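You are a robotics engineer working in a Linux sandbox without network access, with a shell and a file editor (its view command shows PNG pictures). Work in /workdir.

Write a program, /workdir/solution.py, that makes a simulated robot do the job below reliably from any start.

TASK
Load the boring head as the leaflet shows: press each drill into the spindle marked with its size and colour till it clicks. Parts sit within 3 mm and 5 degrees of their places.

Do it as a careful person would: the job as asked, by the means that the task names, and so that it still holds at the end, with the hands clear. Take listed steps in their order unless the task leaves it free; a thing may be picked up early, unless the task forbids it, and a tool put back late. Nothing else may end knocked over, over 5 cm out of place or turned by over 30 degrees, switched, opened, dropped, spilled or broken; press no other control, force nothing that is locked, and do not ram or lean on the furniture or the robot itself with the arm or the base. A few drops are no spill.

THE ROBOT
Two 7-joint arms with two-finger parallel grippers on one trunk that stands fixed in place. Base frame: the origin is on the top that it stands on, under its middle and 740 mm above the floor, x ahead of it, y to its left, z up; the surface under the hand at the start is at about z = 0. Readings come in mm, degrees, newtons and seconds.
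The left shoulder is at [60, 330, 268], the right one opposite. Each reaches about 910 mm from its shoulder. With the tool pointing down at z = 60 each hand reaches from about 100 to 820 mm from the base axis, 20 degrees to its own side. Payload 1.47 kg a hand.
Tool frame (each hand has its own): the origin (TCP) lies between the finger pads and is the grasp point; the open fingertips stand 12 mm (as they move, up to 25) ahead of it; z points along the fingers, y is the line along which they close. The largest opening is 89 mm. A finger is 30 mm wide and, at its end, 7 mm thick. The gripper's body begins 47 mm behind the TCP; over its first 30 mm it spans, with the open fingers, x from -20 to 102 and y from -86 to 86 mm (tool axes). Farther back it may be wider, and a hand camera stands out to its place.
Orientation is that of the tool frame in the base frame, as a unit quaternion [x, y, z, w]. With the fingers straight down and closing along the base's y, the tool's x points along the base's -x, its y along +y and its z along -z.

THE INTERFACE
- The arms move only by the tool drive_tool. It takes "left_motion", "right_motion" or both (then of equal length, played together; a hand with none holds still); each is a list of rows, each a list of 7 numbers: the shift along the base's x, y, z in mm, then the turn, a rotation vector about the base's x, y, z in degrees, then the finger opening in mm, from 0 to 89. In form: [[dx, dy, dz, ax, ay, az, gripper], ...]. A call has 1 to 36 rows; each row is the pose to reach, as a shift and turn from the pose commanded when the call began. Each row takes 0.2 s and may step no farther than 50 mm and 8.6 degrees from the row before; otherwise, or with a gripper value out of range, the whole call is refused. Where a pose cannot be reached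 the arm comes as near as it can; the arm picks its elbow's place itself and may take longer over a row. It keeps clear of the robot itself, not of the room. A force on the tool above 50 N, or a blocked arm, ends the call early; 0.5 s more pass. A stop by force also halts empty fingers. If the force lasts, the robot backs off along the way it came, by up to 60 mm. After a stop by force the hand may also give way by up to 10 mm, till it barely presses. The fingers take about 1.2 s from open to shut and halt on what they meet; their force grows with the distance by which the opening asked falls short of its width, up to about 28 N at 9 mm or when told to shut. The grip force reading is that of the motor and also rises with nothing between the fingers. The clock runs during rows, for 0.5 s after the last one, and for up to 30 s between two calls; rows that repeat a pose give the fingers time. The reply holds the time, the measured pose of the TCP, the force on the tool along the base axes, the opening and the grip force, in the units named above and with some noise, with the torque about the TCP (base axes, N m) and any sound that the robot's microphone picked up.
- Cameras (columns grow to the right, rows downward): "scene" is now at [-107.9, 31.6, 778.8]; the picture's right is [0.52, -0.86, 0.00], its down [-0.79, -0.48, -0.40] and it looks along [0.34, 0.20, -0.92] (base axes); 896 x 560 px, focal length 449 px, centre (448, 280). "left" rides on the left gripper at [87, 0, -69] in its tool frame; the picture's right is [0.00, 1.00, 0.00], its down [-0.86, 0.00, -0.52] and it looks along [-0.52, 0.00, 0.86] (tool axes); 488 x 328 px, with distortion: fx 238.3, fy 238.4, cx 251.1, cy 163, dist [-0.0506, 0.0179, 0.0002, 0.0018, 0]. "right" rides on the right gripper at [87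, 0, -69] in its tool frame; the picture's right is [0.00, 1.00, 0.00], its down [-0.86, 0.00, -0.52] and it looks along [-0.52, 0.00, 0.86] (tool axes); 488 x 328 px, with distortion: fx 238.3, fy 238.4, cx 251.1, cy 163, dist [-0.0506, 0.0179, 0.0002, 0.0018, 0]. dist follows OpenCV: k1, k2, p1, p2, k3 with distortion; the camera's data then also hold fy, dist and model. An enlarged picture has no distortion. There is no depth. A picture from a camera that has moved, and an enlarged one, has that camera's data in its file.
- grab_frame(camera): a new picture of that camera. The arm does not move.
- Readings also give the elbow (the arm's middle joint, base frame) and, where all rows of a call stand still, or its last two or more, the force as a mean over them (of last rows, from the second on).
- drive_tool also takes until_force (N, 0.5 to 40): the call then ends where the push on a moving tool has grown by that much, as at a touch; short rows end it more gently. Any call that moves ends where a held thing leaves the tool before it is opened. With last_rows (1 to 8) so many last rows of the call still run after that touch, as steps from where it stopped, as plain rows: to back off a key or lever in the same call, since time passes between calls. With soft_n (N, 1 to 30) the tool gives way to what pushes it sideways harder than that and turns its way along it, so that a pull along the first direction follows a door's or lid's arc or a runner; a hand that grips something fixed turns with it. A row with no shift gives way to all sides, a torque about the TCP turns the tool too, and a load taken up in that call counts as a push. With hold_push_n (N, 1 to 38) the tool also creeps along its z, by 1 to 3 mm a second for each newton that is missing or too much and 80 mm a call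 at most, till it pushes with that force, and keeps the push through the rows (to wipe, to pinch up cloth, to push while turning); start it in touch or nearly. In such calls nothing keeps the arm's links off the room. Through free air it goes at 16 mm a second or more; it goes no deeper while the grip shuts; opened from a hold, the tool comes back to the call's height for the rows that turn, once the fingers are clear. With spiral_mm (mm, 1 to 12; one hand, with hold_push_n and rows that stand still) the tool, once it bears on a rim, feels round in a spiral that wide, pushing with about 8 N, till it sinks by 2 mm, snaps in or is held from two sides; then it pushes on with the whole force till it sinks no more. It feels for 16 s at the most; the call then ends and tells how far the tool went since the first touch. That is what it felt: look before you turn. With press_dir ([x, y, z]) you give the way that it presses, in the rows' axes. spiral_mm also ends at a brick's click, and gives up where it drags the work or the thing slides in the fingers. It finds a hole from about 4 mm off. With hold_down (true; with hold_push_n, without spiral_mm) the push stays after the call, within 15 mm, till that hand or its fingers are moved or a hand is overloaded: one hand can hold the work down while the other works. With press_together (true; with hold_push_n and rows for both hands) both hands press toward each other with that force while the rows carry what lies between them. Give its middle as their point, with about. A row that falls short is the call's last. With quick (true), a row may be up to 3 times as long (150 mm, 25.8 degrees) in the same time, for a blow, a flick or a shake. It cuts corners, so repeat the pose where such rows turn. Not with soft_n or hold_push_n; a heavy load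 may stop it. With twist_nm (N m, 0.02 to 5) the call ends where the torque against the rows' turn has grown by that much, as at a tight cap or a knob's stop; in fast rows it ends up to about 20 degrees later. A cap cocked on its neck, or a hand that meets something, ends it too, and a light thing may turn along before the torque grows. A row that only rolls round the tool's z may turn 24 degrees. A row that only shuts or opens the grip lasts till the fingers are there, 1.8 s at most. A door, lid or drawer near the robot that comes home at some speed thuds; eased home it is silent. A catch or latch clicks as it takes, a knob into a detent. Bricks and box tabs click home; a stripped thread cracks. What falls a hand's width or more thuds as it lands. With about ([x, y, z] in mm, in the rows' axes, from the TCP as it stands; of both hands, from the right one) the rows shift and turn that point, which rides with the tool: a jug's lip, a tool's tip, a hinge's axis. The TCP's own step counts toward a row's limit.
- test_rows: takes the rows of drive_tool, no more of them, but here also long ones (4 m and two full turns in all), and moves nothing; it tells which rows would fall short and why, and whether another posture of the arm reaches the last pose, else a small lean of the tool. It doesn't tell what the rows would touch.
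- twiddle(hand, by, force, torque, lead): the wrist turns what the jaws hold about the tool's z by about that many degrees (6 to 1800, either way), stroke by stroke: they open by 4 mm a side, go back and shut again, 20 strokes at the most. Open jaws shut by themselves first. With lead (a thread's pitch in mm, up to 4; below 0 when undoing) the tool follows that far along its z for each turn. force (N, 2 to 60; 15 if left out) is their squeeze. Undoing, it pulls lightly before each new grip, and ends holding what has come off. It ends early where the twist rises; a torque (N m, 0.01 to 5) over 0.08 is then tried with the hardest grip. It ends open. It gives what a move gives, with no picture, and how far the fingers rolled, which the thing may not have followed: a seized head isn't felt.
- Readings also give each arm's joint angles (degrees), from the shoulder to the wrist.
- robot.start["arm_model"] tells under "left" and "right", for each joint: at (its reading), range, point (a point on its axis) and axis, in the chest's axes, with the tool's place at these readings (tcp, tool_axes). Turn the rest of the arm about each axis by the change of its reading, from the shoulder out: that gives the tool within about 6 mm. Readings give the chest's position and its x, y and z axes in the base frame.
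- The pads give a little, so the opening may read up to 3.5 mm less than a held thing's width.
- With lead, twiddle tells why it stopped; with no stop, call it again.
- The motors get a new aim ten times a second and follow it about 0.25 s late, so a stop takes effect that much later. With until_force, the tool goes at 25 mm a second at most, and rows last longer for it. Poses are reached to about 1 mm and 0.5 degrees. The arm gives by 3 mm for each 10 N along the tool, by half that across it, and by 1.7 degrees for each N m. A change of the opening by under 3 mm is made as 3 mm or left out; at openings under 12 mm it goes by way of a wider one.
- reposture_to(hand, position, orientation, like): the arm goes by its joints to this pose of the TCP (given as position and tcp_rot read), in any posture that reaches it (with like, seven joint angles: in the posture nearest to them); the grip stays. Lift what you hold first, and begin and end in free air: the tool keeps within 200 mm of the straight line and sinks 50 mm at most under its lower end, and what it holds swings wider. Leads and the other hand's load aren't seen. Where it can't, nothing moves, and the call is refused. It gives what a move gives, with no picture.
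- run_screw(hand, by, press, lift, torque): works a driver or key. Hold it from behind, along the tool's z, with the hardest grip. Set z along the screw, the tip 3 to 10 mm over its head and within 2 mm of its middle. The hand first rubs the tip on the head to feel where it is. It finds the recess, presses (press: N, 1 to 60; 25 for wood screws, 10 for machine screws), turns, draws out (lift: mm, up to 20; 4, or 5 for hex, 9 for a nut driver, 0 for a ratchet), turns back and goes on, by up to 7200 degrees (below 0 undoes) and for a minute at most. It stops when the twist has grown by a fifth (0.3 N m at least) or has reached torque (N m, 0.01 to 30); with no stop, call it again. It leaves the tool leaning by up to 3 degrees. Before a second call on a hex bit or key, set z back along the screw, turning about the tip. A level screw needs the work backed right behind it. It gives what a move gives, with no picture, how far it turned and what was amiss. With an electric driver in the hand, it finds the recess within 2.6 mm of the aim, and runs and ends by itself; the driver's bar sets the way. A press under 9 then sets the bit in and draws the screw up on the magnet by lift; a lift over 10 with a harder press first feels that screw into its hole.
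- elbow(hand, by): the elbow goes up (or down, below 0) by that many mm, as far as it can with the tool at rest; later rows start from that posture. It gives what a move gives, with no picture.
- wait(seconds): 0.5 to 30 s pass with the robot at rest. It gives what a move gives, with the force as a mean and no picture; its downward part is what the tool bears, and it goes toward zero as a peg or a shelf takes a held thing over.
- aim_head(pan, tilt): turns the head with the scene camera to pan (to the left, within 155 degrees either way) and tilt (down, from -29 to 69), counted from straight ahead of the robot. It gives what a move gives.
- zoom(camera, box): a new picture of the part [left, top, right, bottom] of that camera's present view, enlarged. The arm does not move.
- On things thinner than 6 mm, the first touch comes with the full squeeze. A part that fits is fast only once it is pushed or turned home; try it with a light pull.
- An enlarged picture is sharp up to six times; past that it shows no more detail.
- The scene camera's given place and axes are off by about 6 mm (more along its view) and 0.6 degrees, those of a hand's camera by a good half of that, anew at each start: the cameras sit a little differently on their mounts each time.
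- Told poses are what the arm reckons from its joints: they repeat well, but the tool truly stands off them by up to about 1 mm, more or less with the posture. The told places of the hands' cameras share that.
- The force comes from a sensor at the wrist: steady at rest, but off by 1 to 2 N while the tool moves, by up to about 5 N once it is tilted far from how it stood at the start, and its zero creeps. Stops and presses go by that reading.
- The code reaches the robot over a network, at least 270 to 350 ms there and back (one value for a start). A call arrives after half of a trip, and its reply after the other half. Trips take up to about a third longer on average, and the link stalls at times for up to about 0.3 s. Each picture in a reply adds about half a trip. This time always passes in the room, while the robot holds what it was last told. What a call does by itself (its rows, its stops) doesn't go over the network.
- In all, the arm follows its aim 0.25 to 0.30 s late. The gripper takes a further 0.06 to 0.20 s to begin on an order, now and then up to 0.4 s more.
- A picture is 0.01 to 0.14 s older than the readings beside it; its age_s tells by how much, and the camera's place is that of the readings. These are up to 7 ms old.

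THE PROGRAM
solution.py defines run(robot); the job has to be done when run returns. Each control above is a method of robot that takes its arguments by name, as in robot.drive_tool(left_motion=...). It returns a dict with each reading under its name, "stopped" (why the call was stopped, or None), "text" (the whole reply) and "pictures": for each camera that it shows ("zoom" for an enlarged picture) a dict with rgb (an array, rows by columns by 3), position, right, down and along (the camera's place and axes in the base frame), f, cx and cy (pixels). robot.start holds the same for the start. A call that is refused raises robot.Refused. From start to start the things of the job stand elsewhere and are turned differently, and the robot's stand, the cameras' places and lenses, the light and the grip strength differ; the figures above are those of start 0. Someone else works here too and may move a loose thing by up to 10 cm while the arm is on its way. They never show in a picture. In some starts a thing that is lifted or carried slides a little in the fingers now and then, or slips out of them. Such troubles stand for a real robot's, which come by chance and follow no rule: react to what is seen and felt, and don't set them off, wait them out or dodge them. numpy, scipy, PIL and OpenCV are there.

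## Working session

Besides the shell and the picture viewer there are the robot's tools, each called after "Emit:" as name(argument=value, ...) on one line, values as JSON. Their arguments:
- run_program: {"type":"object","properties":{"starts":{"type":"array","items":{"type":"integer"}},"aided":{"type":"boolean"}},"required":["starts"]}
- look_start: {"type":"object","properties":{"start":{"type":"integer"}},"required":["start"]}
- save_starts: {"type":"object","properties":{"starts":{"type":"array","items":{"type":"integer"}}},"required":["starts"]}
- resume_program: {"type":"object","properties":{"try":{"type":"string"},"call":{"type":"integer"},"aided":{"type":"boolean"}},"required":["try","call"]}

Start 0 reads:
time: 0.0
left_position: [397.0, 237.7, 336.6]
left_tcp_rot: [0.0, 1.0, 0.002, 0.001]
left_ft_force: [0.0, 0.0, 0.0]
left_wrist_torque: [0.0, 0.0, 0.0]
left_grip_width: 88.9
left_grasp_force: 0.1
left_joint angles: [82.8, -42.9, -45.7, 121.4, -29.4, 91.4, -134.8]
left_elbow: [75.9, 506.0, 508.1]
right_position: [380.1, -92.3, 383.5]
right_tcp_rot: [0.0, 1.0, 0.0, 0.0]
right_ft_force: [0.0, 0.0, 0.0]
right_wrist_torque: [0.0, 0.0, 0.0]
right_grip_width: 88.9
right_grasp_force: 0.0
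right_joint angles: [47.4, -14.7, -9.1, 106.4, -2.3, 88.1, -141.3]
right_elbow: [50.0, -353.0, 564.9]
chest position: [0.2, -0.1, 268.1]
chest axes: [[1.0, 0.0, 0.0], [0.0, 1.0, 0.0], [0.0, 0.0, 1.0]]
head pan, tilt: [31.2, 66.7]
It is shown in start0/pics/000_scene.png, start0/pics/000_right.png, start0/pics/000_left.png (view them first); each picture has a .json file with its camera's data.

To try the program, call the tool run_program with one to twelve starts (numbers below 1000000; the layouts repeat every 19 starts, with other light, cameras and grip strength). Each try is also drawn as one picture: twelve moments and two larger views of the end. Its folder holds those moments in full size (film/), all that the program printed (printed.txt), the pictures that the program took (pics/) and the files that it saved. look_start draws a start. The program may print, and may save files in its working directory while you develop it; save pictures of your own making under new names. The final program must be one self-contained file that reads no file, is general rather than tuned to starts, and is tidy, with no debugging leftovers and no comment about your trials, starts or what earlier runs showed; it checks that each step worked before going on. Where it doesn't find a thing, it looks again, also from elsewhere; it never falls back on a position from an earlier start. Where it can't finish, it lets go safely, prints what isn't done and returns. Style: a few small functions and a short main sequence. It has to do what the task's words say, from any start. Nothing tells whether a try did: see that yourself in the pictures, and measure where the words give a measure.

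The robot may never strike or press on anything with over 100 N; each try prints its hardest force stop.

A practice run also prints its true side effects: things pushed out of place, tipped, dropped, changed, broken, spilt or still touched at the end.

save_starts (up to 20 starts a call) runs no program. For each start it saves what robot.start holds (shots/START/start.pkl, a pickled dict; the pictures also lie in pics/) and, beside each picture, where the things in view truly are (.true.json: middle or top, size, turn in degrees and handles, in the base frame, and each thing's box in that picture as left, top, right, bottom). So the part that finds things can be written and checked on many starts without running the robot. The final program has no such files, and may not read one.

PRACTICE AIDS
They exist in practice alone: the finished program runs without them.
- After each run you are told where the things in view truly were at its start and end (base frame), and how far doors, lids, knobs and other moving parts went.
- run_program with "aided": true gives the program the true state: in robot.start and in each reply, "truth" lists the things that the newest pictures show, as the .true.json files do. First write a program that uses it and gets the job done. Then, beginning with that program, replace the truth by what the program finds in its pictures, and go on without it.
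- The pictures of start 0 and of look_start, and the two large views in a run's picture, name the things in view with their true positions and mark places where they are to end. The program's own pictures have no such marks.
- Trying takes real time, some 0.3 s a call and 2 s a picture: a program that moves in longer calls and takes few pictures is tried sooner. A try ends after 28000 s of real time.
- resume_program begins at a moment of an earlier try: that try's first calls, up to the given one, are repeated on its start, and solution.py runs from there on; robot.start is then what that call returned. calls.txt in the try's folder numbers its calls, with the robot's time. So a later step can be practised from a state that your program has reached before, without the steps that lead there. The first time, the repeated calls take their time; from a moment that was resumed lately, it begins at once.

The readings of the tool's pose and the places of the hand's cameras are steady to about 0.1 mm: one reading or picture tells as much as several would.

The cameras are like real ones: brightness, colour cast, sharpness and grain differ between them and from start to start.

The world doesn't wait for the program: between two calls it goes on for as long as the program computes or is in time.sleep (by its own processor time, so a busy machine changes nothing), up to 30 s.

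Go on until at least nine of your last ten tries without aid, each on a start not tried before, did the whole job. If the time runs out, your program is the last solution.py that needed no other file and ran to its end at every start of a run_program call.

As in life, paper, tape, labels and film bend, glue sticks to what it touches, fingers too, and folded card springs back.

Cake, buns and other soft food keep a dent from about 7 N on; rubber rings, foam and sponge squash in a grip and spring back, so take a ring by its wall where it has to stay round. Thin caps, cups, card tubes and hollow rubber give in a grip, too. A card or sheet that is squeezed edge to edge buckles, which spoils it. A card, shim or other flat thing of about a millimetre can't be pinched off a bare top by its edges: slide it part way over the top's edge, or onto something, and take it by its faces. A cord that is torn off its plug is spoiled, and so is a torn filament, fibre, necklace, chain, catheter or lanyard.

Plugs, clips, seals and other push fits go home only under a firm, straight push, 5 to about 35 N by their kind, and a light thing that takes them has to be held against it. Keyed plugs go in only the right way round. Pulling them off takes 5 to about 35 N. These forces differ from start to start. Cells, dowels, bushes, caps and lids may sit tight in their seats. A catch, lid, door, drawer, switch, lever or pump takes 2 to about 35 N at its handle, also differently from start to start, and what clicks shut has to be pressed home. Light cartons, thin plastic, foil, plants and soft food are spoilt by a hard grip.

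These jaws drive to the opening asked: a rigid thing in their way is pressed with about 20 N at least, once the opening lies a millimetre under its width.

```bash
cd /workdir; ls -laR . | head -50; cat start0/pics/*.json
```

```text
.:
total 16
drwxr-xr-x  4 agent agent 4096 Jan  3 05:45 .
drwxr-xr-x 22 root  root  4096 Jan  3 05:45 ..
drwxr-xr-x  2 agent agent 4096 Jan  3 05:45 pics
drwxr-xr-x  3 agent agent 4096 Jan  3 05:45 start0

./pics:
total 8
drwxr-xr-x 2 agent agent 4096 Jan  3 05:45 .
drwxr-xr-x 4 agent agent 4096 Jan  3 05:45 ..

./start0:
total 12
drwxr-xr-x 3 agent agent 4096 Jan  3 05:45 .
drwxr-xr-x 4 agent agent 4096 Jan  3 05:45 ..
drwxr-xr-x 2 agent agent 4096 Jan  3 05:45 pics

./start0/pics:
total 1068
drwxr-xr-x 2 agent agent   4096 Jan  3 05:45 .
drwxr-xr-x 3 agent agent   4096 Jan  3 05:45 ..
-rw-r--r-- 1 agent agent    271 Jan  1  1970 000_left.json
-rw-r--r-- 1 agent agent 251947 Jan  1  1970 000_left.png
-rw-r--r-- 1 agent agent    272 Jan  1  1970 000_right.json
-rw-r--r-- 1 agent agent 228706 Jan  1  1970 000_right.png
-rw-r--r-- 1 agent agent    194 Jan  1  1970 000_scene.json
-rw-r--r-- 1 agent agent 589797 Jan  1  1970 000_scene.png
{"position": [310.3, 238.8, 405.0], "right": [-0.0008, 1.0, 0.0026], "down": [0.8546, -0.0006, 0.5193], "along": [0.5193, 0.0027, -0.8546], "f": 238.3, "cx": 251.1, "cy": 163.0, "fy": 238.4, "dist": [-0.0506, 0.0179, 0.0002, 0.0018, 0], "model": "radial", "age_s": 0.039}{"position": [293.4, -92.3, 453.7], "right": [-0.0002, 1.0, -0.0009], "down": [0.8558, 0.0007, 0.5172], "along": [0.5172, -0.0007, -0.8558], "f": 238.3, "cx": 251.1, "cy": 163.0, "fy": 238.4, "dist": [-0.0506, 0.0179, 0.0002, 0.0018, 0], "model": "radial", "age_s": 0.033}{"position": [-107.9, 31.6, 778.8], "right": [0.518, -0.8554, 0.0], "down":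 [-0.7856, -0.4757, -0.3955], "along": [0.3383, 0.2049, -0.9185], "f": 448.6, "cx": 448.0, "cy": 280.0, "age_s": 0.053}
```

View /workdir/start0/pics/000_scene.png

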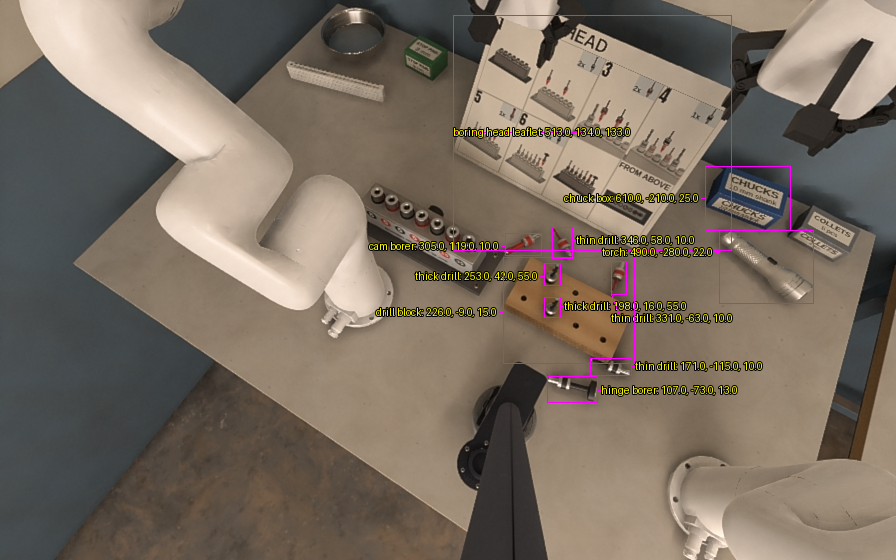

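View /workdir/start0/pics/000_right.png

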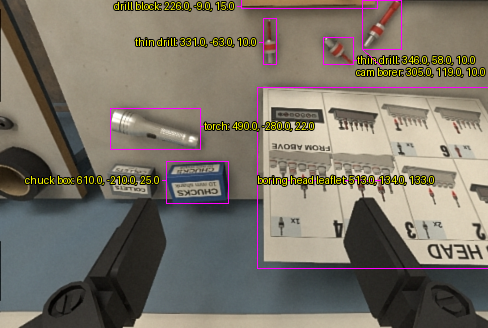

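View /workdir/start0/pics/000_left.png

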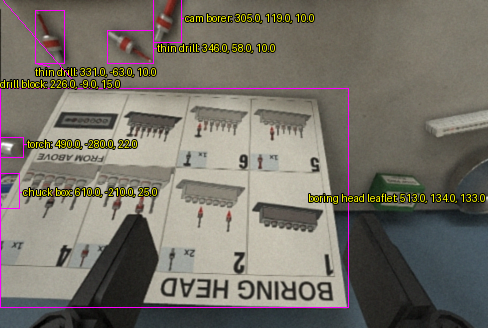

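Emit:
save_starts(starts=[0,1,2,3,4,5,6,7,8,9,10,11,12,13,14,15,16,17,18])

```text
shots/0: start.pkl, pics/000_scene.true.json, pics/000_right.true.json, pics/000_left.true.json
shots/1: start.pkl, pics/000_scene.true.json, pics/000_right.true.json, pics/000_left.true.json
shots/2: start.pkl, pics/000_scene.true.json, pics/000_right.true.json, pics/000_left.true.json
shots/3: start.pkl, pics/000_scene.true.json, pics/000_right.true.json, pics/000_left.true.json
shots/4: start.pkl, pics/000_scene.true.json, pics/000_right.true.json, pics/000_left.true.json
shots/5: start.pkl, pics/000_scene.true.json, pics/000_right.true.json, pics/000_left.true.json
shots/6: start.pkl, pics/000_scene.true.json, pics/000_right.true.json, pics/000_left.true.json
shots/7: start.pkl, pics/000_scene.true.json, pics/000_right.true.json, pics/000_left.true.json
shots/8: start.pkl, pics/000_scene.true.json, pics/000_right.true.json, pics/000_left.true.json
shots/9: start.pkl, pics/000_scene.true.json, pics/000_right.true.json, pics/000_left.true.json
shots/10: start.pkl, pics/000_scene.true.json, pics/000_right.true.json, pics/000_left.true.json
shots/11: start.pkl, pics/000_scene.true.json, pics/000_right.true.json, pics/000_left.true.json
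shots/12: start.pkl, pics/000_scene.true.json, pics/000_right.true.json, pics/000_left.true.json
shots/13: start.pkl, pics/000_scene.true.json, pics/000_right.true.json, pics/000_left.true.json
shots/14: start.pkl, pics/000_scene.true.json, pics/000_right.true.json, pics/000_left.true.json
shots/15: start.pkl, pics/000_scene.true.json, pics/000_right.true.json, pics/000_left.true.json
shots/16: start.pkl, pics/000_scene.true.json, pics/000_right.true.json, pics/000_left.true.json
shots/17: start.pkl, pics/000_scene.true.json, pics/000_right.true.json, pics/000_left.true.json
shots/18: start.pkl, pics/000_scene.true.json, pics/000_right.true.json, pics/000_left.true.json
```

Emit:
look_start(start=1)

```text
time: 0.0
left_position: [424.1, 184.5, 304.0]
left_tcp_rot: [0.002, 1.0, 0.001, 0.0]
left_ft_force: [0.0, 0.0, 0.0]
left_wrist_torque: [0.0, 0.0, 0.0]
left_grip_width: 88.8
left_grasp_force: 0.1
left_joint angles: [39.2, -17.5, -15.0, 121.7, -4.7, 75.3, -154.2]
left_elbow: [37.9, 366.1, 563.2]
right_position: [421.0, -190.8, 290.8]
right_tcp_rot: [-0.001, 1.0, 0.0, 0.0]
right_ft_force: [0.0, 0.0, 0.0]
right_wrist_torque: [0.0, 0.0, 0.0]
right_grip_width: 88.8
right_grasp_force: 0.1
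right_joint angles: [80.9, -29.5, -48.7, 123.7, -22.2, 77.7, -139.0]
right_elbow: [81.0, -449.1, 540.0]
chest position: [0.0, 0.0, 268.2]
chest axes: [[1.0, -0.0004, 0.0], [0.0004, 1.0, 0.0], [0.0, 0.0, 1.0]]
head pan, tilt: [0.2, 67.7]
pictures: runs/002_start1/pics/000_scene.png, runs/002_start1/pics/000_right.png, runs/002_start1/pics/000_left.png
```

```bash
cd /workdir; ls shots/0 shots/0/pics; cat shots/0/pics/000_scene.true.json; echo; cat shots/1/pics/000_scene.true.json; python3 -c "
import pickle
d=pickle.load(open('shots/0/start.pkl','rb'))
for k,v in d.items():
    if k!='pictures': print(k,v)
for k,v in d['pictures'].items(): print(k,{a:(b if a!='rgb' else b.shape) for a,b in v.items()})
"; nproc; python3 -c "import cv2,scipy,numpy;print(cv2.__version__,scipy.__version__,numpy.__version__)"; pip list 2>/dev/null
```

```text
shots/0:
pics
start.pkl

shots/0/pics:
000_left.json
000_left.png
000_left.true.json
000_right.json
000_right.png
000_right.true.json
000_scene.json
000_scene.png
000_scene.true.json
{"time_s": 0.0, "things": [{"name": "thick drill", "centre": [198.0, 16.0, 55.0], "size": [20.0, 20.0, 85.0], "yaw": -89.0, "tilt": 0, "foot_top_z": [12.0, 97.0], "box": [544, 297, 560, 317]}, {"name": "thin drill", "centre": [346.0, 58.0, 10.0], "size": [20.0, 20.0, 69.0], "yaw": -125.0, "tilt": 90, "foot_top_z": [0.0, 20.0], "box": [552, 227, 572, 258]}, {"name": "thin drill", "centre": [171.0, -115.0, 10.0], "size": [20.0, 20.0, 69.0], "yaw": -79.0, "tilt": 90, "foot_top_z": [0.0, 20.0], "box": [590, 358, 631, 375]}, {"name": "thin drill", "centre": [331.0, -63.0, 10.0], "size": [20.0, 20.0, 69.0], "yaw": 4.0, "tilt": 90, "foot_top_z": [0.0, 20.0], "box": [611, 261, 626, 294]}, {"name": "thick drill", "centre": [253.0, 42.0, 55.0], "size": [20.0, 20.0, 85.0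], "yaw": -89.0, "tilt": 0, "foot_top_z": [12.0, 97.0], "box": [544, 263, 560, 285]}, {"name": "cam borer", "centre": [305.0, 119.0, 10.0], "size": [20.0, 20.0, 75.0], "yaw": 76.0, "tilt": 94, "foot_top_z": [-4.0, 24.0], "box": [505, 233, 541, 255]}, {"name": "hinge borer", "centre": [107.0, -73.0, 13.0], "size": [35.0, 34.0, 79.0], "yaw": 14.0, "tilt": 82, "foot_top_z": [-9.0, 35.0], "box": [547, 376, 597, 402]}, {"name": "boring head leaflet", "centre": [513.0, 134.0, 133.0], "size": [420.0, 193.0, 265.0], "yaw": -93.0, "tilt": 0, "foot_top_z": [0.0, 265.0], "box": [453, 15, 731, 250]}, {"name": "drill block", "centre": [226.0, -9.0, 15.0], "size": [200.0, 104.0, 30.0], "yaw": -89.0, "tilt": 0, "foot_top_z": [0.0, 30.0], "box": [503, 257, 634, 363]}, {"name": "torch", "centre": [490.0, -280.0, 22.0], "size": [167.0, 44.0, 44.0], "yaw": -110.0, "tilt": 0, "foot_top_z": [0.0, 44.0], "handles": [[497.0, -258.0, 18.0]], "box": [719, 230, 813, 303]}, {"name": "chuck box", "centre": [610.0, -210.0, 25.0], "size": [120.0, 70.0, 50.0], "yaw": -86.0, "tilt": 0, "foot_top_z": [0.0, 50.0], "box": [705, 166, 790, 230]}]}
{"time_s": 0.0, "things": [{"name": "thick drill", "centre": [211.0, -96.0, 55.0], "size": [20.0, 20.0, 85.0], "yaw": -76.0, "tilt": 0, "foot_top_z": [12.0, 97.0], "box": [501, 254, 514, 277]}, {"name": "thin drill", "centre": [340.0, -195.0, 10.0], "size": [20.0, 20.0, 69.0], "yaw": -145.0, "tilt": 90, "foot_top_z": [0.0, 20.0], "box": [542, 199, 568, 227]}, {"name": "thin drill", "centre": [188.0, 40.0, 18.0], "size": [20.0, 20.0, 69.0], "yaw": 3.0, "tilt": 90, "foot_top_z": [6.0, 30.0], "box": [408, 281, 449, 293]}, {"name": "thin drill", "centre": [217.0, -250.0, 10.0], "size": [20.0, 20.0, 69.0], "yaw": -9.0, "tilt": 90, "foot_top_z": [0.0, 20.0], "box": [585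, 254, 598, 291]}, {"name": "thick drill", "centre": [258.0, -59.0, 55.0], "size": [20.0, 20.0, 85.0], "yaw": -76.0, "tilt": 0, "foot_top_z": [12.0, 97.0], "box": [478, 228, 490, 252]}, {"name": "cam borer", "centre": [121.0, 4.0, 10.0], "size": [20.0, 20.0, 75.0], "yaw": 95.0, "tilt": 94, "foot_top_z": [-4.0, 24.0], "box": [438, 305, 459, 338]}, {"name": "hinge borer", "centre": [147.0, -150.0, 13.0], "size": [35.0, 34.0, 79.0], "yaw": 95.0, "tilt": 82, "foot_top_z": [-9.0, 35.0], "box": [526, 286, 546, 333]}, {"name": "boring head leaflet", "centre": [547.0, 121.0, 133.0], "size": [420.0, 193.0, 265.0], "yaw": -88.0, "tilt": 0, "foot_top_z": [0.0, 265.0], "box": [246, 0, 504, 169]}, {"name": "drill block", "centre": [244.0, -114.0, 15.0], "size": [200.0, 104.0, 30.0], "yaw": -76.0, "tilt": 0, "foot_top_z": [0.0, 30.0], "box": [453, 217, 579, 300]}, {"name": "torch", "centre": [490.0, -380.0, 22.0], "size": [167.0, 44.0, 44.0], "yaw": -110.0, "tilt": 0, "foot_top_z": [0.0, 44.0], "handles": [[497.0, -358.0, 18.0]], "box": [598, 127, 689, 164]}, {"name": "chuck box", "centre": [610.0, -310.0, 25.0], "size": [120.0, 70.0, 50.0], "yaw": -86.0, "tilt": 0, "foot_top_z": [0.0, 50.0], "box": [565, 71, 636, 118]}, {"name": "stop pin box", "centre": [610.0, 430.0, 23.0], "size": [80.0, 60.0, 45.0], "yaw": -95.0, "tilt": 0, "foot_top_z": [0.0, 45.0], "box": [214, 76, 266, 117]}, {"name": "collet box", "centre": [610.0, -460.0, 20.0], "size": [90.0, 60.0, 40.0], "yaw": -97.0, "tilt": 0, "foot_top_z": [0.0, 40.0], "box": [645, 76, 699, 116]}]}stopped None
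text time: 0.0
left_position: [397.0, 237.7, 336.6]
left_tcp_rot: [0.0, 1.0, 0.002, 0.001]
left_ft_force: [0.0, 0.0, 0.0]
left_wrist_torque: [0.0, 0.0, 0.0]
left_grip_width: 88.9
left_grasp_force: 0.1
left_joint angles: [82.8, -42.9, -45.7, 121.4, -29.4, 91.4, -134.8]
left_elbow: [75.9, 506.0, 508.1]
right_position: [380.1, -92.3, 383.5]
right_tcp_rot: [0.0, 1.0, 0.0, 0.0]
right_ft_force: [0.0, 0.0, 0.0]
right_wrist_torque: [0.0, 0.0, 0.0]
right_grip_width: 88.9
right_grasp_force: 0.0
right_joint angles: [47.4, -14.7, -9.1, 106.4, -2.3, 88.1, -141.3]
right_elbow: [50.0, -353.0, 564.9]
chest position: [0.2, -0.1, 268.1]
chest axes: [[1.0, 0.0, 0.0], [0.0, 1.0, 0.0], [0.0, 0.0, 1.0]]
head pan, tilt: [31.2, 66.7]
time 0.0
left_position [397.0, 237.7, 336.6]
left_tcp_rot [0.0, 1.0, 0.002, 0.001]
left_ft_force [0.0, 0.0, 0.0]
left_wrist_torque [0.0, 0.0, 0.0]
left_grip_width 88.9
left_grasp_force 0.1
left_joint angles [82.8, -42.9, -45.7, 121.4, -29.4, 91.4, -134.8]
left_elbow [75.9, 506.0, 508.1]
right_position [380.1, -92.3, 383.5]
right_tcp_rot [0.0, 1.0, 0.0, 0.0]
right_ft_force [0.0, 0.0, 0.0]
right_wrist_torque [0.0, 0.0, 0.0]
right_grip_width 88.9
right_grasp_force 0.0
right_joint angles [47.4, -14.7, -9.1, 106.4, -2.3, 88.1, -141.3]
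right_elbow [50.0, -353.0, 564.9]
chest position [0.2, -0.1, 268.1]
chest axes [[1.0, 0.0, 0.0], [0.0, 1.0, 0.0], [0.0, 0.0, 1.0]]
head pan, tilt [31.2, 66.7]
arm_model {'left': {'at': [82.8, -42.86, -45.69, 121.42, -29.36, 91.38, -134.84], 'range': [[-175.0, 175.0], [-116.0, 118.0], [-175.0, 175.0], [-3.0, 181.0], [-175.0, 175.0], [-95.0, 178.0], [-175.0, 175.0]], 'point': [[60.0, 330.0, 0.0], [60.0, 330.0, 0.0], [35.0, 527.7, 214.8], [75.7, 505.8, 239.8], [342.8, 290.8, 315.4], [342.8, 290.8, 315.4], [396.6, 237.2, 218.4]], 'axis': [[0.0, 0.0, -1.0], [0.9921, 0.1253, 0.0], [0.0853, -0.6748, -0.733], [0.6272, 0.608, -0.4868], [-0.7051, 0.7087, -0.0233], [0.7089, 0.7053, 0.004], [-0.0023, -0.0033, 1.0]], 'slides': [False, False, False, False, False, False, False], 'tcp': [397.0, 237.7, 68.6], 'tool_axes': [[-1.0, -0.0003, -0.0023], [-0.0003, 1.0, 0.0033], [0.0023, 0.0033, -1.0]]}, 'right': {'at': [47.41, -14.67, -9.07, 106.44, -2.3, 88.06, -141.28], 'range': [[-175.0, 175.0], [-116.0, 118.0], [-175.0, 175.0], [-3.0, 181.0], [-175.0, 175.0], [-95.0, 178.0], [-175.0, 175.0]], 'point': [[60.0, -330.0, 0.0], [60.0, -330.0, 0.0], [9.8, -384.6, 283.5], [49.8, -353.3, 296.6], [320.9, -140.0, 362.4], [320.9, -140.0, 362.4], [380.2, -92.5, 265.4]], 'axis': [[0.0, 0.0, 1.0], [-0.7362, 0.6768, 0.0], [-0.1714, -0.1864, 0.9674], [-0.6238, 0.7806, 0.0399], [0.7799, 0.625, -0.034], [-0.6254, 0.7803, -0.0002], [0.0, -0.0002, -1.0]], 'slides': [False, False, False, False, False, False, False], 'tcp': [380.2, -92.5, 115.6], 'tool_axes': [[-1.0, 0.0003, 0.0], [0.0003, 1.0, -0.0002], [0.0, -0.0002, -1.0]]}}
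scene {'position': array([-107.9,   31.6,  778.8]), 'right': array([ 0.518 , -0.8554,  0.    ]), 'down': array([-0.7856, -0.4757, -0.3955]), 'along': array([ 0.3383,  0.2049, -0.9185]), 'f': 448.6, 'cx': 448.0, 'cy': 280.0, 'age_s': 0.053, 'rgb': (560, 896, 3)}
right {'position': array([293.4, -92.3, 453.7]), 'right': array([-2.e-04,  1.e+00, -9.e-04]), 'down': array([8.558e-01, 7.000e-04, 5.172e-01]), 'along': array([ 5.172e-01, -7.000e-04, -8.558e-01]), 'f': 238.3, 'cx': 251.1, 'cy': 163.0, 'fy': 238.4, 'dist': array([-0.0506,  0.0179,  0.0002,  0.0018,  0.    ]), 'model': 'radial', 'age_s': 0.033, 'rgb': (328, 488, 3)}
left {'position': array([310.3, 238.8, 405. ]), 'right': array([-8.0e-04,  1.0e+00,  2.6e-03]), 'down': array([ 8.546e-01, -6.000e-04,  5.193e-01]), 'along': array([ 0.5193,  0.0027, -0.8546]), 'f': 238.3, 'cx': 251.1, 'cy': 163.0, 'fy': 238.4, 'dist': array([-0.0506,  0.0179,  0.0002,  0.0018,  0.    ]), 'model': 'radial', 'age_s': 0.039, 'rgb': (328, 488, 3)}
2
4.12.0 1.16.1 2.3.5
```

View /workdir/runs/002_start1/pics/000_scene.png

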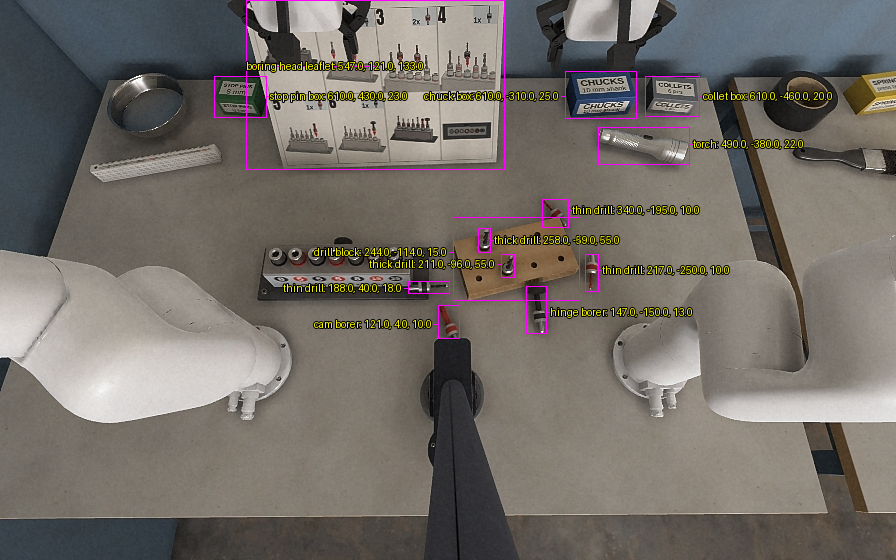

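```bash
cd /workdir; mkdir -p dev; cat > dev/mont.py <<'E'
import pickle,json,numpy as np,cv2
ims=[]
for s in range(19):
    d=pickle.load(open(f'shots/{s}/start.pkl','rb'))
    p=d['pictures']['scene']
    # top view
    xs=np.arange(480,0,-1.0); ys=np.arange(400,-400,-1.0)
    Y,X=np.meshgrid(ys,xs); P=np.stack([X,Y,np.full_like(X,10)],-1)-p['position']
    z=P@p['along']; u=p['cx']+p['f']*(P@p['right'])/z; v=p['cy']+p['f']*(P@p['down'])/z
    im=cv2.remap(p['rgb'][...,::-1].copy(),u.astype('f4'),v.astype('f4'),cv2.INTER_CUBIC)
    cv2.putText(im,str(s),(5,30),0,1,(0,255,255),2)
    ims.append(im)
    print(s,d['head pan, tilt'],p['position'],p['f'],d['left_position'],d['right_position'],d['chest position'])
    for t in json.load(open(f'shots/{s}/pics/000_scene.true.json'))['things']:
        if any(k in t['name'] for k in('drill','bor')): print('   ',t['name'],t['centre'],t['size'],t['yaw'],t['tilt'])
ims.append(ims[0]*0)
for k in range(0,19,6):
    g=ims[k:k+6]
    while len(g)<6:g.append(ims[-1])
    cv2.imwrite(f'dev/m{k//6}.png',np.vstack([np.hstack(g[i:i+2]) for i in (0,2,4)]))
E
python3 dev/mont.py
```

```text
0 [31.2, 66.7] [-107.9   31.6  778.8] 448.6 [397.0, 237.7, 336.6] [380.1, -92.3, 383.5] [0.2, -0.1, 268.1]
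    thick drill [198.0, 16.0, 55.0] [20.0, 20.0, 85.0] -89.0 0
    thin drill [346.0, 58.0, 10.0] [20.0, 20.0, 69.0] -125.0 90
    thin drill [171.0, -115.0, 10.0] [20.0, 20.0, 69.0] -79.0 90
    thin drill [331.0, -63.0, 10.0] [20.0, 20.0, 69.0] 4.0 90
    thick drill [253.0, 42.0, 55.0] [20.0, 20.0, 85.0] -89.0 0
    cam borer [305.0, 119.0, 10.0] [20.0, 20.0, 75.0] 76.0 94
    hinge borer [107.0, -73.0, 13.0] [35.0, 34.0, 79.0] 14.0 82
    boring head leaflet [513.0, 134.0, 133.0] [420.0, 193.0, 265.0] -93.0 0
    drill block [226.0, -9.0, 15.0] [200.0, 104.0, 30.0] -89.0 0
1 [0.2, 67.7] [-1.004e+02  3.000e-01  7.778e+02] 457.9 [424.1, 184.5, 304.0] [421.0, -190.8, 290.8] [0.0, 0.0, 268.2]
    thick drill [211.0, -96.0, 55.0] [20.0, 20.0, 85.0] -76.0 0
    thin drill [340.0, -195.0, 10.0] [20.0, 20.0, 69.0] -145.0 90
    thin drill [188.0, 40.0, 18.0] [20.0, 20.0, 69.0] 3.0 90
    thin drill [217.0, -250.0, 10.0] [20.0, 20.0, 69.0] -9.0 90
    thick drill [258.0, -59.0, 55.0] [20.0, 20.0, 85.0] -76.0 0
    cam borer [121.0, 4.0, 10.0] [20.0, 20.0, 75.0] 95.0 94
    hinge borer [147.0, -150.0, 13.0] [35.0, 34.0, 79.0] 95.0 82
    boring head leaflet [547.0, 121.0, 133.0] [420.0, 193.0, 265.0] -88.0 0
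    drill block [244.0, -114.0, 15.0] [200.0, 104.0, 30.0] -76.0 0
2 [20.8, 65.0] [-100.9   22.5  780.7] 459.5 [402.6, 498.5, 276.3] [390.0, 39.1, 300.6] [0.1, 0.2, 268.1]
    thick drill [193.0, 25.0, 55.0] [20.0, 20.0, 85.0] -90.0 0
    thin drill [286.0, 57.0, 10.0] [20.0, 20.0, 69.0] 105.0 90
    thin drill [152.0, 144.0, 10.0] [20.0, 20.0, 69.0] -176.0 90
    thin drill [131.0, -18.0, 10.0] [20.0, 20.0, 69.0] -175.0 90
    thick drill [248.0, 50.0, 55.0] [20.0, 20.0, 85.0] -90.0 0
    cam borer [320.0, -82.0, 10.0] [20.0, 20.0, 75.0] -65.0 94
    hinge borer [127.0, 42.0, 13.0] [35.0, 34.0, 79.0] -175.0 82
    boring head leaflet [448.0, 230.0, 133.0] [420.0, 193.0, 265.0] -99.0 0
    drill block [220.0, 0.0, 15.0] [200.0, 104.0, 30.0] -90.0 0
3 [12.2, 64.1] [-97.1  13.6 781.8] 448.8 [335.9, 200.2, 379.5] [383.3, -80.0, 312.3] [-0.0, 0.0, 268.1]
    thick drill [248.0, 65.0, 55.0] [20.0, 20.0, 85.0] -93.0 0
    thin drill [155.0, 31.0, 10.0] [20.0, 20.0, 69.0] -19.0 90
    thin drill [324.0, -88.0, 10.0] [20.0, 20.0, 69.0] 148.0 90
    thin drill [298.0, 195.0, 18.0] [20.0, 20.0, 69.0] -180.0 90
    thick drill [304.0, 88.0, 55.0] [20.0, 20.0, 85.0] -93.0 0
    cam borer [396.0, 112.0, 10.0] [20.0, 20.0, 75.0] -40.0 94
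    hinge borer [196.0, -74.0, 13.0] [35.0, 34.0, 79.0] 1.0 82
    drill block [274.0, 39.0, 15.0] [200.0, 104.0, 30.0] -93.0 0
    boring head leaflet [589.0, 297.0, 133.0] [420.0, 193.0, 265.0] -85.0 0
4 [8.7, 66.4] [-99.5   9.3 779.1] 397.5 [429.5, 173.0, 286.6] [358.9, -157.3, 378.2] [0.0, -0.1, 268.0]
    thick drill [204.0, -37.0, 55.0] [20.0, 20.0, 85.0] -95.0 0
    thin drill [301.0, -21.0, 10.0] [20.0, 20.0, 69.0] 92.0 90
    thin drill [416.0, 64.0, 10.0] [20.0, 20.0, 69.0] 167.0 90
    thin drill [345.0, 67.0, 10.0] [20.0, 20.0, 69.0] -180.0 90
    thick drill [261.0, -17.0, 55.0] [20.0, 20.0, 85.0] -95.0 0
    cam borer [265.0, 101.0, 12.0] [20.0, 20.0, 75.0] -119.0 83
    hinge borer [148.0, -180.0, 13.0] [35.0, 34.0, 79.0] 70.0 82
    boring head leaflet [626.0, 110.0, 133.0] [420.0, 193.0, 265.0] -96.0 0
    drill block [230.0, -64.0, 15.0] [200.0, 104.0, 30.0] -95.0 0
5 [2.7, 66.3] [-98.7   3.  779.2] 445.1 [380.3, 93.7, 350.9] [405.2, -225.2, 300.2] [0.0, -0.0, 268.0]
    thick drill [242.0, -75.0, 55.0] [20.0, 20.0, 85.0] -90.0 0
    thin drill [154.0, -80.0, 10.0] [20.0, 20.0, 69.0] 69.0 90
    thin drill [309.0, -246.0, 10.0] [20.0, 20.0, 69.0] 125.0 90
    thin drill [198.0, -117.0, 10.0] [20.0, 20.0, 69.0] -110.0 90
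    thick drill [297.0, -50.0, 55.0] [20.0, 20.0, 85.0] -90.0 0
    cam borer [166.0, -19.0, 10.0] [20.0, 20.0, 75.0] -150.0 94
    hinge borer [282.0, 47.0, 21.0] [35.0, 34.0, 79.0] 89.0 82
    boring head leaflet [510.0, 21.0, 133.0] [420.0, 193.0, 265.0] -100.0 0
    drill block [270.0, -100.0, 15.0] [200.0, 104.0, 30.0] -90.0 0
6 [-10.5, 66.3] [-99.6 -11.2 779.3] 343.9 [462.5, -18.7, 288.1] [422.3, -475.0, 366.6] [-0.0, 0.0, 267.9]
    thick drill [221.0, -141.0, 55.0] [20.0, 20.0, 85.0] -88.0 0
    thin drill [225.0, -328.0, 10.0] [20.0, 20.0, 69.0] -48.0 90
    thin drill [131.0, -27.0, 10.0] [20.0, 20.0, 69.0] -123.0 90
    thin drill [252.0, 6.0, 18.0] [20.0, 20.0, 69.0] -15.0 90
    thick drill [275.0, -114.0, 55.0] [20.0, 20.0, 85.0] -88.0 0
    cam borer [336.0, -176.0, 10.0] [20.0, 20.0, 75.0] 18.0 94
    hinge borer [285.0, -280.0, 13.0] [35.0, 34.0, 79.0] 104.0 81
    boring head leaflet [533.0, 94.0, 133.0] [420.0, 193.0, 265.0] -88.0 0
    drill block [249.0, -165.0, 15.0] [200.0, 104.0, 30.0] -88.0 0
7 [7.1, 68.2] [-101.7    7.3  777.2] 354.8 [383.0, 383.4, 290.5] [515.5, -88.5, 376.3] [-0.2, 0.0, 268.0]
    thick drill [193.0, 25.0, 55.0] [20.0, 20.0, 85.0] -90.0 0
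    thin drill [315.0, 66.0, 10.0] [20.0, 20.0, 69.0] -7.0 90
    thin drill [106.0, 6.0, 10.0] [20.0, 20.0, 69.0] -56.0 90
    thin drill [104.0, -85.0, 10.0] [20.0, 20.0, 69.0] -4.0 90
    thick drill [248.0, 50.0, 55.0] [20.0, 20.0, 85.0] -90.0 0
    cam borer [297.0, -134.0, 10.0] [20.0, 20.0, 75.0] -128.0 94
    hinge borer [292.0, -14.0, 13.0] [35.0, 34.0, 79.0] 14.0 82
    boring head leaflet [503.0, 131.0, 133.0] [420.0, 193.0, 265.0] -88.0 0
8 [2.4, 64.1] [-95.7   2.7 781.6] 436.4 [370.2, 127.7, 313.9] [316.9, -230.4, 370.2] [-0.1, -0.1, 268.0]
    thick drill [293.0, -125.0, 55.0] [20.0, 20.0, 85.0] -90.0 0
    thin drill [195.0, -188.0, 10.0] [20.0, 20.0, 69.0] -175.0 90
    thin drill [197.0, -80.0, 10.0] [20.0, 20.0, 69.0] -35.0 90
    thin drill [329.0, -35.0, 10.0] [20.0, 20.0, 69.0] -97.0 90
    thick drill [348.0, -100.0, 55.0] [20.0, 20.0, 85.0] -90.0 0
    cam borer [240.0, -138.0, 10.0] [20.0, 20.0, 75.0] 133.0 94
    hinge borer [392.0, -82.0, 13.0] [35.0, 34.0, 79.0] 164.0 82
    boring head leaflet [581.0, -42.0, 133.0] [420.0, 193.0, 265.0] -83.0 0
    drill block [320.0, -150.0, 15.0] [200.0, 104.0, 30.0] -90.0 0
9 [0.1, 68.4] [-1.015e+02  1.000e-01  7.771e+02] 395.4 [421.5, 191.5, 302.8] [357.1, -159.9, 355.7] [-0.1, 0.0, 268.0]
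    thick drill [128.0, -65.0, 55.0] [20.0, 20.0, 85.0] -81.0 0
    thin drill [248.0, -35.0, 10.0] [20.0, 20.0, 69.0] 46.0 90
    thin drill [230.0, -81.0, 10.0] [20.0, 20.0, 69.0] 88.0 90
    thin drill [237.0, 14.0, 10.0] [20.0, 20.0, 69.0] -40.0 95
    thick drill [178.0, -32.0, 55.0] [20.0, 20.0, 85.0] -81.0 0
    cam borer [261.0, -121.0, 10.0] [20.0, 20.0, 75.0] 113.0 94
    hinge borer [131.0, 35.0, 13.0] [35.0, 34.0, 79.0] -90.0 82
    boring head leaflet [452.0, 106.0, 133.0] [420.0, 193.0, 265.0] -101.0 0
    drill block [159.0, -86.0, 15.0] [200.0, 104.0, 30.0] -81.0 0
10 [1.4, 65.3] [-97.2   1.6 780.3] 338.0 [383.7, 79.3, 325.4] [398.3, -305.8, 357.7] [-0.2, 0.0, 267.9]
    thick drill [202.0, -84.0, 55.0] [20.0, 20.0, 85.0] -80.0 0
    thin drill [437.0, -69.0, 10.0] [20.0, 20.0, 69.0] -32.0 90
    thin drill [296.0, -87.0, 10.0] [20.0, 20.0, 69.0] -76.0 90
    thin drill [416.0, -243.0, 10.0] [20.0, 20.0, 69.0] -126.0 90
    thick drill [251.0, -49.0, 55.0] [20.0, 20.0, 85.0] -80.0 0
    cam borer [354.0, -303.0, 10.0] [20.0, 20.0, 75.0] 45.0 94
    hinge borer [169.0, -231.0, 13.0] [35.0, 34.0, 79.0] -119.0 82
    boring head leaflet [623.0, 27.0, 133.0] [420.0, 193.0, 265.0] -87.0 0
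    drill block [233.0, -103.0, 15.0] [200.0, 104.0, 30.0] -80.0 0
11 [7.9, 67.9] [-101.2    8.2  777.6] 378.9 [333.4, 205.7, 380.4] [446.4, -122.1, 279.7] [-0.0, -0.0, 267.9]
    thick drill [192.0, -25.0, 55.0] [20.0, 20.0, 85.0] -90.0 0
    thin drill [172.0, 68.0, 10.0] [20.0, 20.0, 69.0] -67.0 90
    thin drill [257.0, 65.0, 10.0] [20.0, 20.0, 69.0] -109.0 90
    thin drill [119.0, 13.0, 10.0] [20.0, 20.0, 69.0] -54.0 90
    thick drill [248.0, 0.0, 55.0] [20.0, 20.0, 85.0] -90.0 0
    cam borer [336.0, -40.0, 10.0] [20.0, 20.0, 75.0] 164.0 94
    hinge borer [309.0, -142.0, 13.0] [35.0, 34.0, 79.0] -7.0 82
    boring head leaflet [492.0, 131.0, 133.0] [420.0, 193.0, 265.0] -96.0 0
    drill block [220.0, -50.0, 15.0] [200.0, 104.0, 30.0] -90.0 0
12 [-8.4, 65.4] [-98.1  -9.1 780.2] 399.7 [390.5, -27.2, 362.2] [366.5, -350.8, 372.9] [0.2, 0.1, 268.0]
    thick drill [203.0, -113.0, 55.0] [20.0, 20.0, 85.0] -113.0 0
    thin drill [317.0, -139.0, 10.0] [20.0, 20.0, 69.0] -45.0 90
    thin drill [318.0, -316.0, 10.0] [20.0, 20.0, 69.0] -33.0 90
    thin drill [177.0, -33.0, 10.0] [20.0, 20.0, 69.0] 32.0 90
    thick drill [263.0, -112.0, 55.0] [20.0, 20.0, 85.0] -113.0 0
    cam borer [121.0, -51.0, 10.0] [20.0, 20.0, 75.0] 138.0 94
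    hinge borer [85.0, -110.0, 13.0] [35.0, 34.0, 79.0] 36.0 82
    boring head leaflet [538.0, 74.0, 133.0] [420.0, 193.0, 265.0] -69.0 0
    drill block [218.0, -147.0, 15.0] [200.0, 104.0, 30.0] -113.0 0
13 [-6.0, 71.6] [-106.4   -5.6  773.8] 392.7 [461.3, -32.9, 295.9] [401.0, -499.3, 286.9] [0.0, 0.0, 268.1]
    thick drill [142.0, -125.0, 55.0] [20.0, 20.0, 85.0] -90.0 0
    thin drill [142.0, -225.0, 47.0] [20.0, 20.0, 69.0] 125.0 0
    thin drill [252.0, -127.0, 10.0] [20.0, 20.0, 69.0] 58.0 90
    thin drill [115.0, -31.0, 10.0] [20.0, 20.0, 69.0] 167.0 90
    thick drill [197.0, -100.0, 55.0] [20.0, 20.0, 85.0] -90.0 0
    cam borer [186.0, -290.0, 10.0] [20.0, 20.0, 75.0] -24.0 94
    hinge borer [35.0, -179.0, 13.0] [35.0, 34.0, 79.0] 32.0 82
    boring head leaflet [482.0, 26.0, 133.0] [420.0, 193.0, 265.0] -87.0 0
    drill block [170.0, -150.0, 15.0] [200.0, 104.0, 30.0] -90.0 0
14 [7.2, 66.0] [-98.7   7.8 779.6] 447.4 [368.6, 131.0, 321.0] [353.4, -168.8, 377.3] [0.2, -0.1, 268.1]
    thick drill [180.0, -37.0, 55.0] [20.0, 20.0, 85.0] -96.0 0
    thin drill [322.0, -211.0, 10.0] [20.0, 20.0, 69.0] 45.0 90
    thin drill [141.0, -21.0, 10.0] [20.0, 20.0, 69.0] -88.0 90
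    thin drill [298.0, -4.0, 10.0] [20.0, 20.0, 69.0] 142.0 90
    thick drill [237.0, -17.0, 55.0] [20.0, 20.0, 85.0] -96.0 0
    cam borer [121.0, -140.0, 10.0] [20.0, 20.0, 75.0] 165.0 94
    hinge borer [102.0, -183.0, 13.0] [35.0, 34.0, 79.0] 2.0 82
    boring head leaflet [495.0, 128.0, 133.0] [420.0, 193.0, 265.0] -95.0 0
    drill block [205.0, -64.0, 15.0] [200.0, 104.0, 30.0] -96.0 0
15 [10.6, 62.5] [-94.7  12.2 783.5] 364.1 [325.5, 328.6, 367.1] [389.2, 42.3, 303.6] [0.0, 0.0, 268.0]
    thick drill [212.0, 109.0, 55.0] [20.0, 20.0, 85.0] -86.0 0
    thin drill [114.0, 70.0, 10.0] [20.0, 20.0, 69.0] 64.0 90
    thin drill [315.0, -8.0, 10.0] [20.0, 20.0, 69.0] -106.0 90
    thin drill [313.0, 102.0, 10.0] [20.0, 20.0, 69.0] -106.0 90
    thick drill [265.0, 137.0, 55.0] [20.0, 20.0, 85.0] -86.0 0
    cam borer [326.0, 55.0, 10.0] [20.0, 20.0, 75.0] -52.0 94
    hinge borer [117.0, -46.0, 13.0] [35.0, 34.0, 79.0] -173.0 82
    boring head leaflet [510.0, 250.0, 133.0] [420.0, 193.0, 265.0] -96.0 0
    drill block [241.0, 86.0, 15.0] [200.0, 104.0, 30.0] -86.0 0
16 [3.4, 64.7] [-96.6   3.7 781. ] 360.5 [372.7, 120.3, 361.1] [347.5, -180.9, 329.9] [-0.2, -0.1, 268.0]
    thick drill [242.0, -75.0, 55.0] [20.0, 20.0, 85.0] -90.0 0
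    thin drill [147.0, -10.0, 10.0] [20.0, 20.0, 69.0] 94.0 90
    thin drill [156.0, -204.0, 10.0] [20.0, 20.0, 69.0] -23.0 90
    thin drill [377.0, -161.0, 10.0] [20.0, 20.0, 69.0] -149.0 90
    thick drill [297.0, -50.0, 55.0] [20.0, 20.0, 85.0] -90.0 0
    cam borer [284.0, -243.0, 10.0] [20.0, 20.0, 75.0] -79.0 94
    hinge borer [347.0, -18.0, 13.0] [35.0, 34.0, 79.0] 2.0 82
    boring head leaflet [505.0, 132.0, 133.0] [420.0, 193.0, 265.0] -98.0 0
    drill block [270.0, -100.0, 15.0] [200.0, 104.0, 30.0] -90.0 0
17 [8.2, 64.8] [-97.2   9.1 780.9] 357.3 [370.6, 126.2, 371.4] [424.2, -184.8, 288.8] [-0.1, 0.2, 267.9]
    thick drill [316.0, -16.0, 55.0] [20.0, 20.0, 85.0] -111.0 0
    thin drill [363.0, -164.0, 10.0] [20.0, 20.0, 69.0] 16.0 90
    thin drill [172.0, -181.0, 10.0] [20.0, 20.0, 69.0] -91.0 90
    thin drill [187.0, -125.0, 10.0] [20.0, 20.0, 69.0] 83.0 90
    thick drill [376.0, -12.0, 55.0] [20.0, 20.0, 85.0] -111.0 0
    cam borer [173.0, 75.0, 10.0] [20.0, 20.0, 75.0] -142.0 94
    hinge borer [276.0, -168.0, 13.0] [35.0, 34.0, 79.0] -77.0 82
    drill block [333.0, -49.0, 15.0] [200.0, 104.0, 30.0] -111.0 0
    boring head leaflet [574.0, 96.0, 133.0] [420.0, 193.0, 265.0] -98.0 0
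18 [-4.8, 63.7] [-95.4  -5.4 782.1] 399.1 [368.3, 135.5, 383.5] [429.0, -172.7, 292.5] [0.0, -0.0, 268.0]
    thick drill [314.0, -52.0, 55.0] [20.0, 20.0, 85.0] -86.0 0
    thin drill [183.0, -251.0, 10.0] [20.0, 20.0, 69.0] 9.0 90
    thin drill [238.0, -219.0, 10.0] [20.0, 20.0, 69.0] -6.0 90
    thin drill [186.0, 25.0, 10.0] [20.0, 20.0, 69.0] -123.0 90
    thick drill [367.0, -23.0, 55.0] [20.0, 20.0, 85.0] -86.0 0
    cam borer [248.0, -264.0, 10.0] [20.0, 20.0, 75.0] -51.0 94
    hinge borer [345.0, 65.0, 13.0] [35.0, 34.0, 79.0] 102.0 81
    drill block [343.0, -74.0, 15.0] [200.0, 104.0, 30.0] -86.0 0
    boring head leaflet [598.0, 132.0, 133.0] [420.0, 193.0, 265.0] -90.0 0
```

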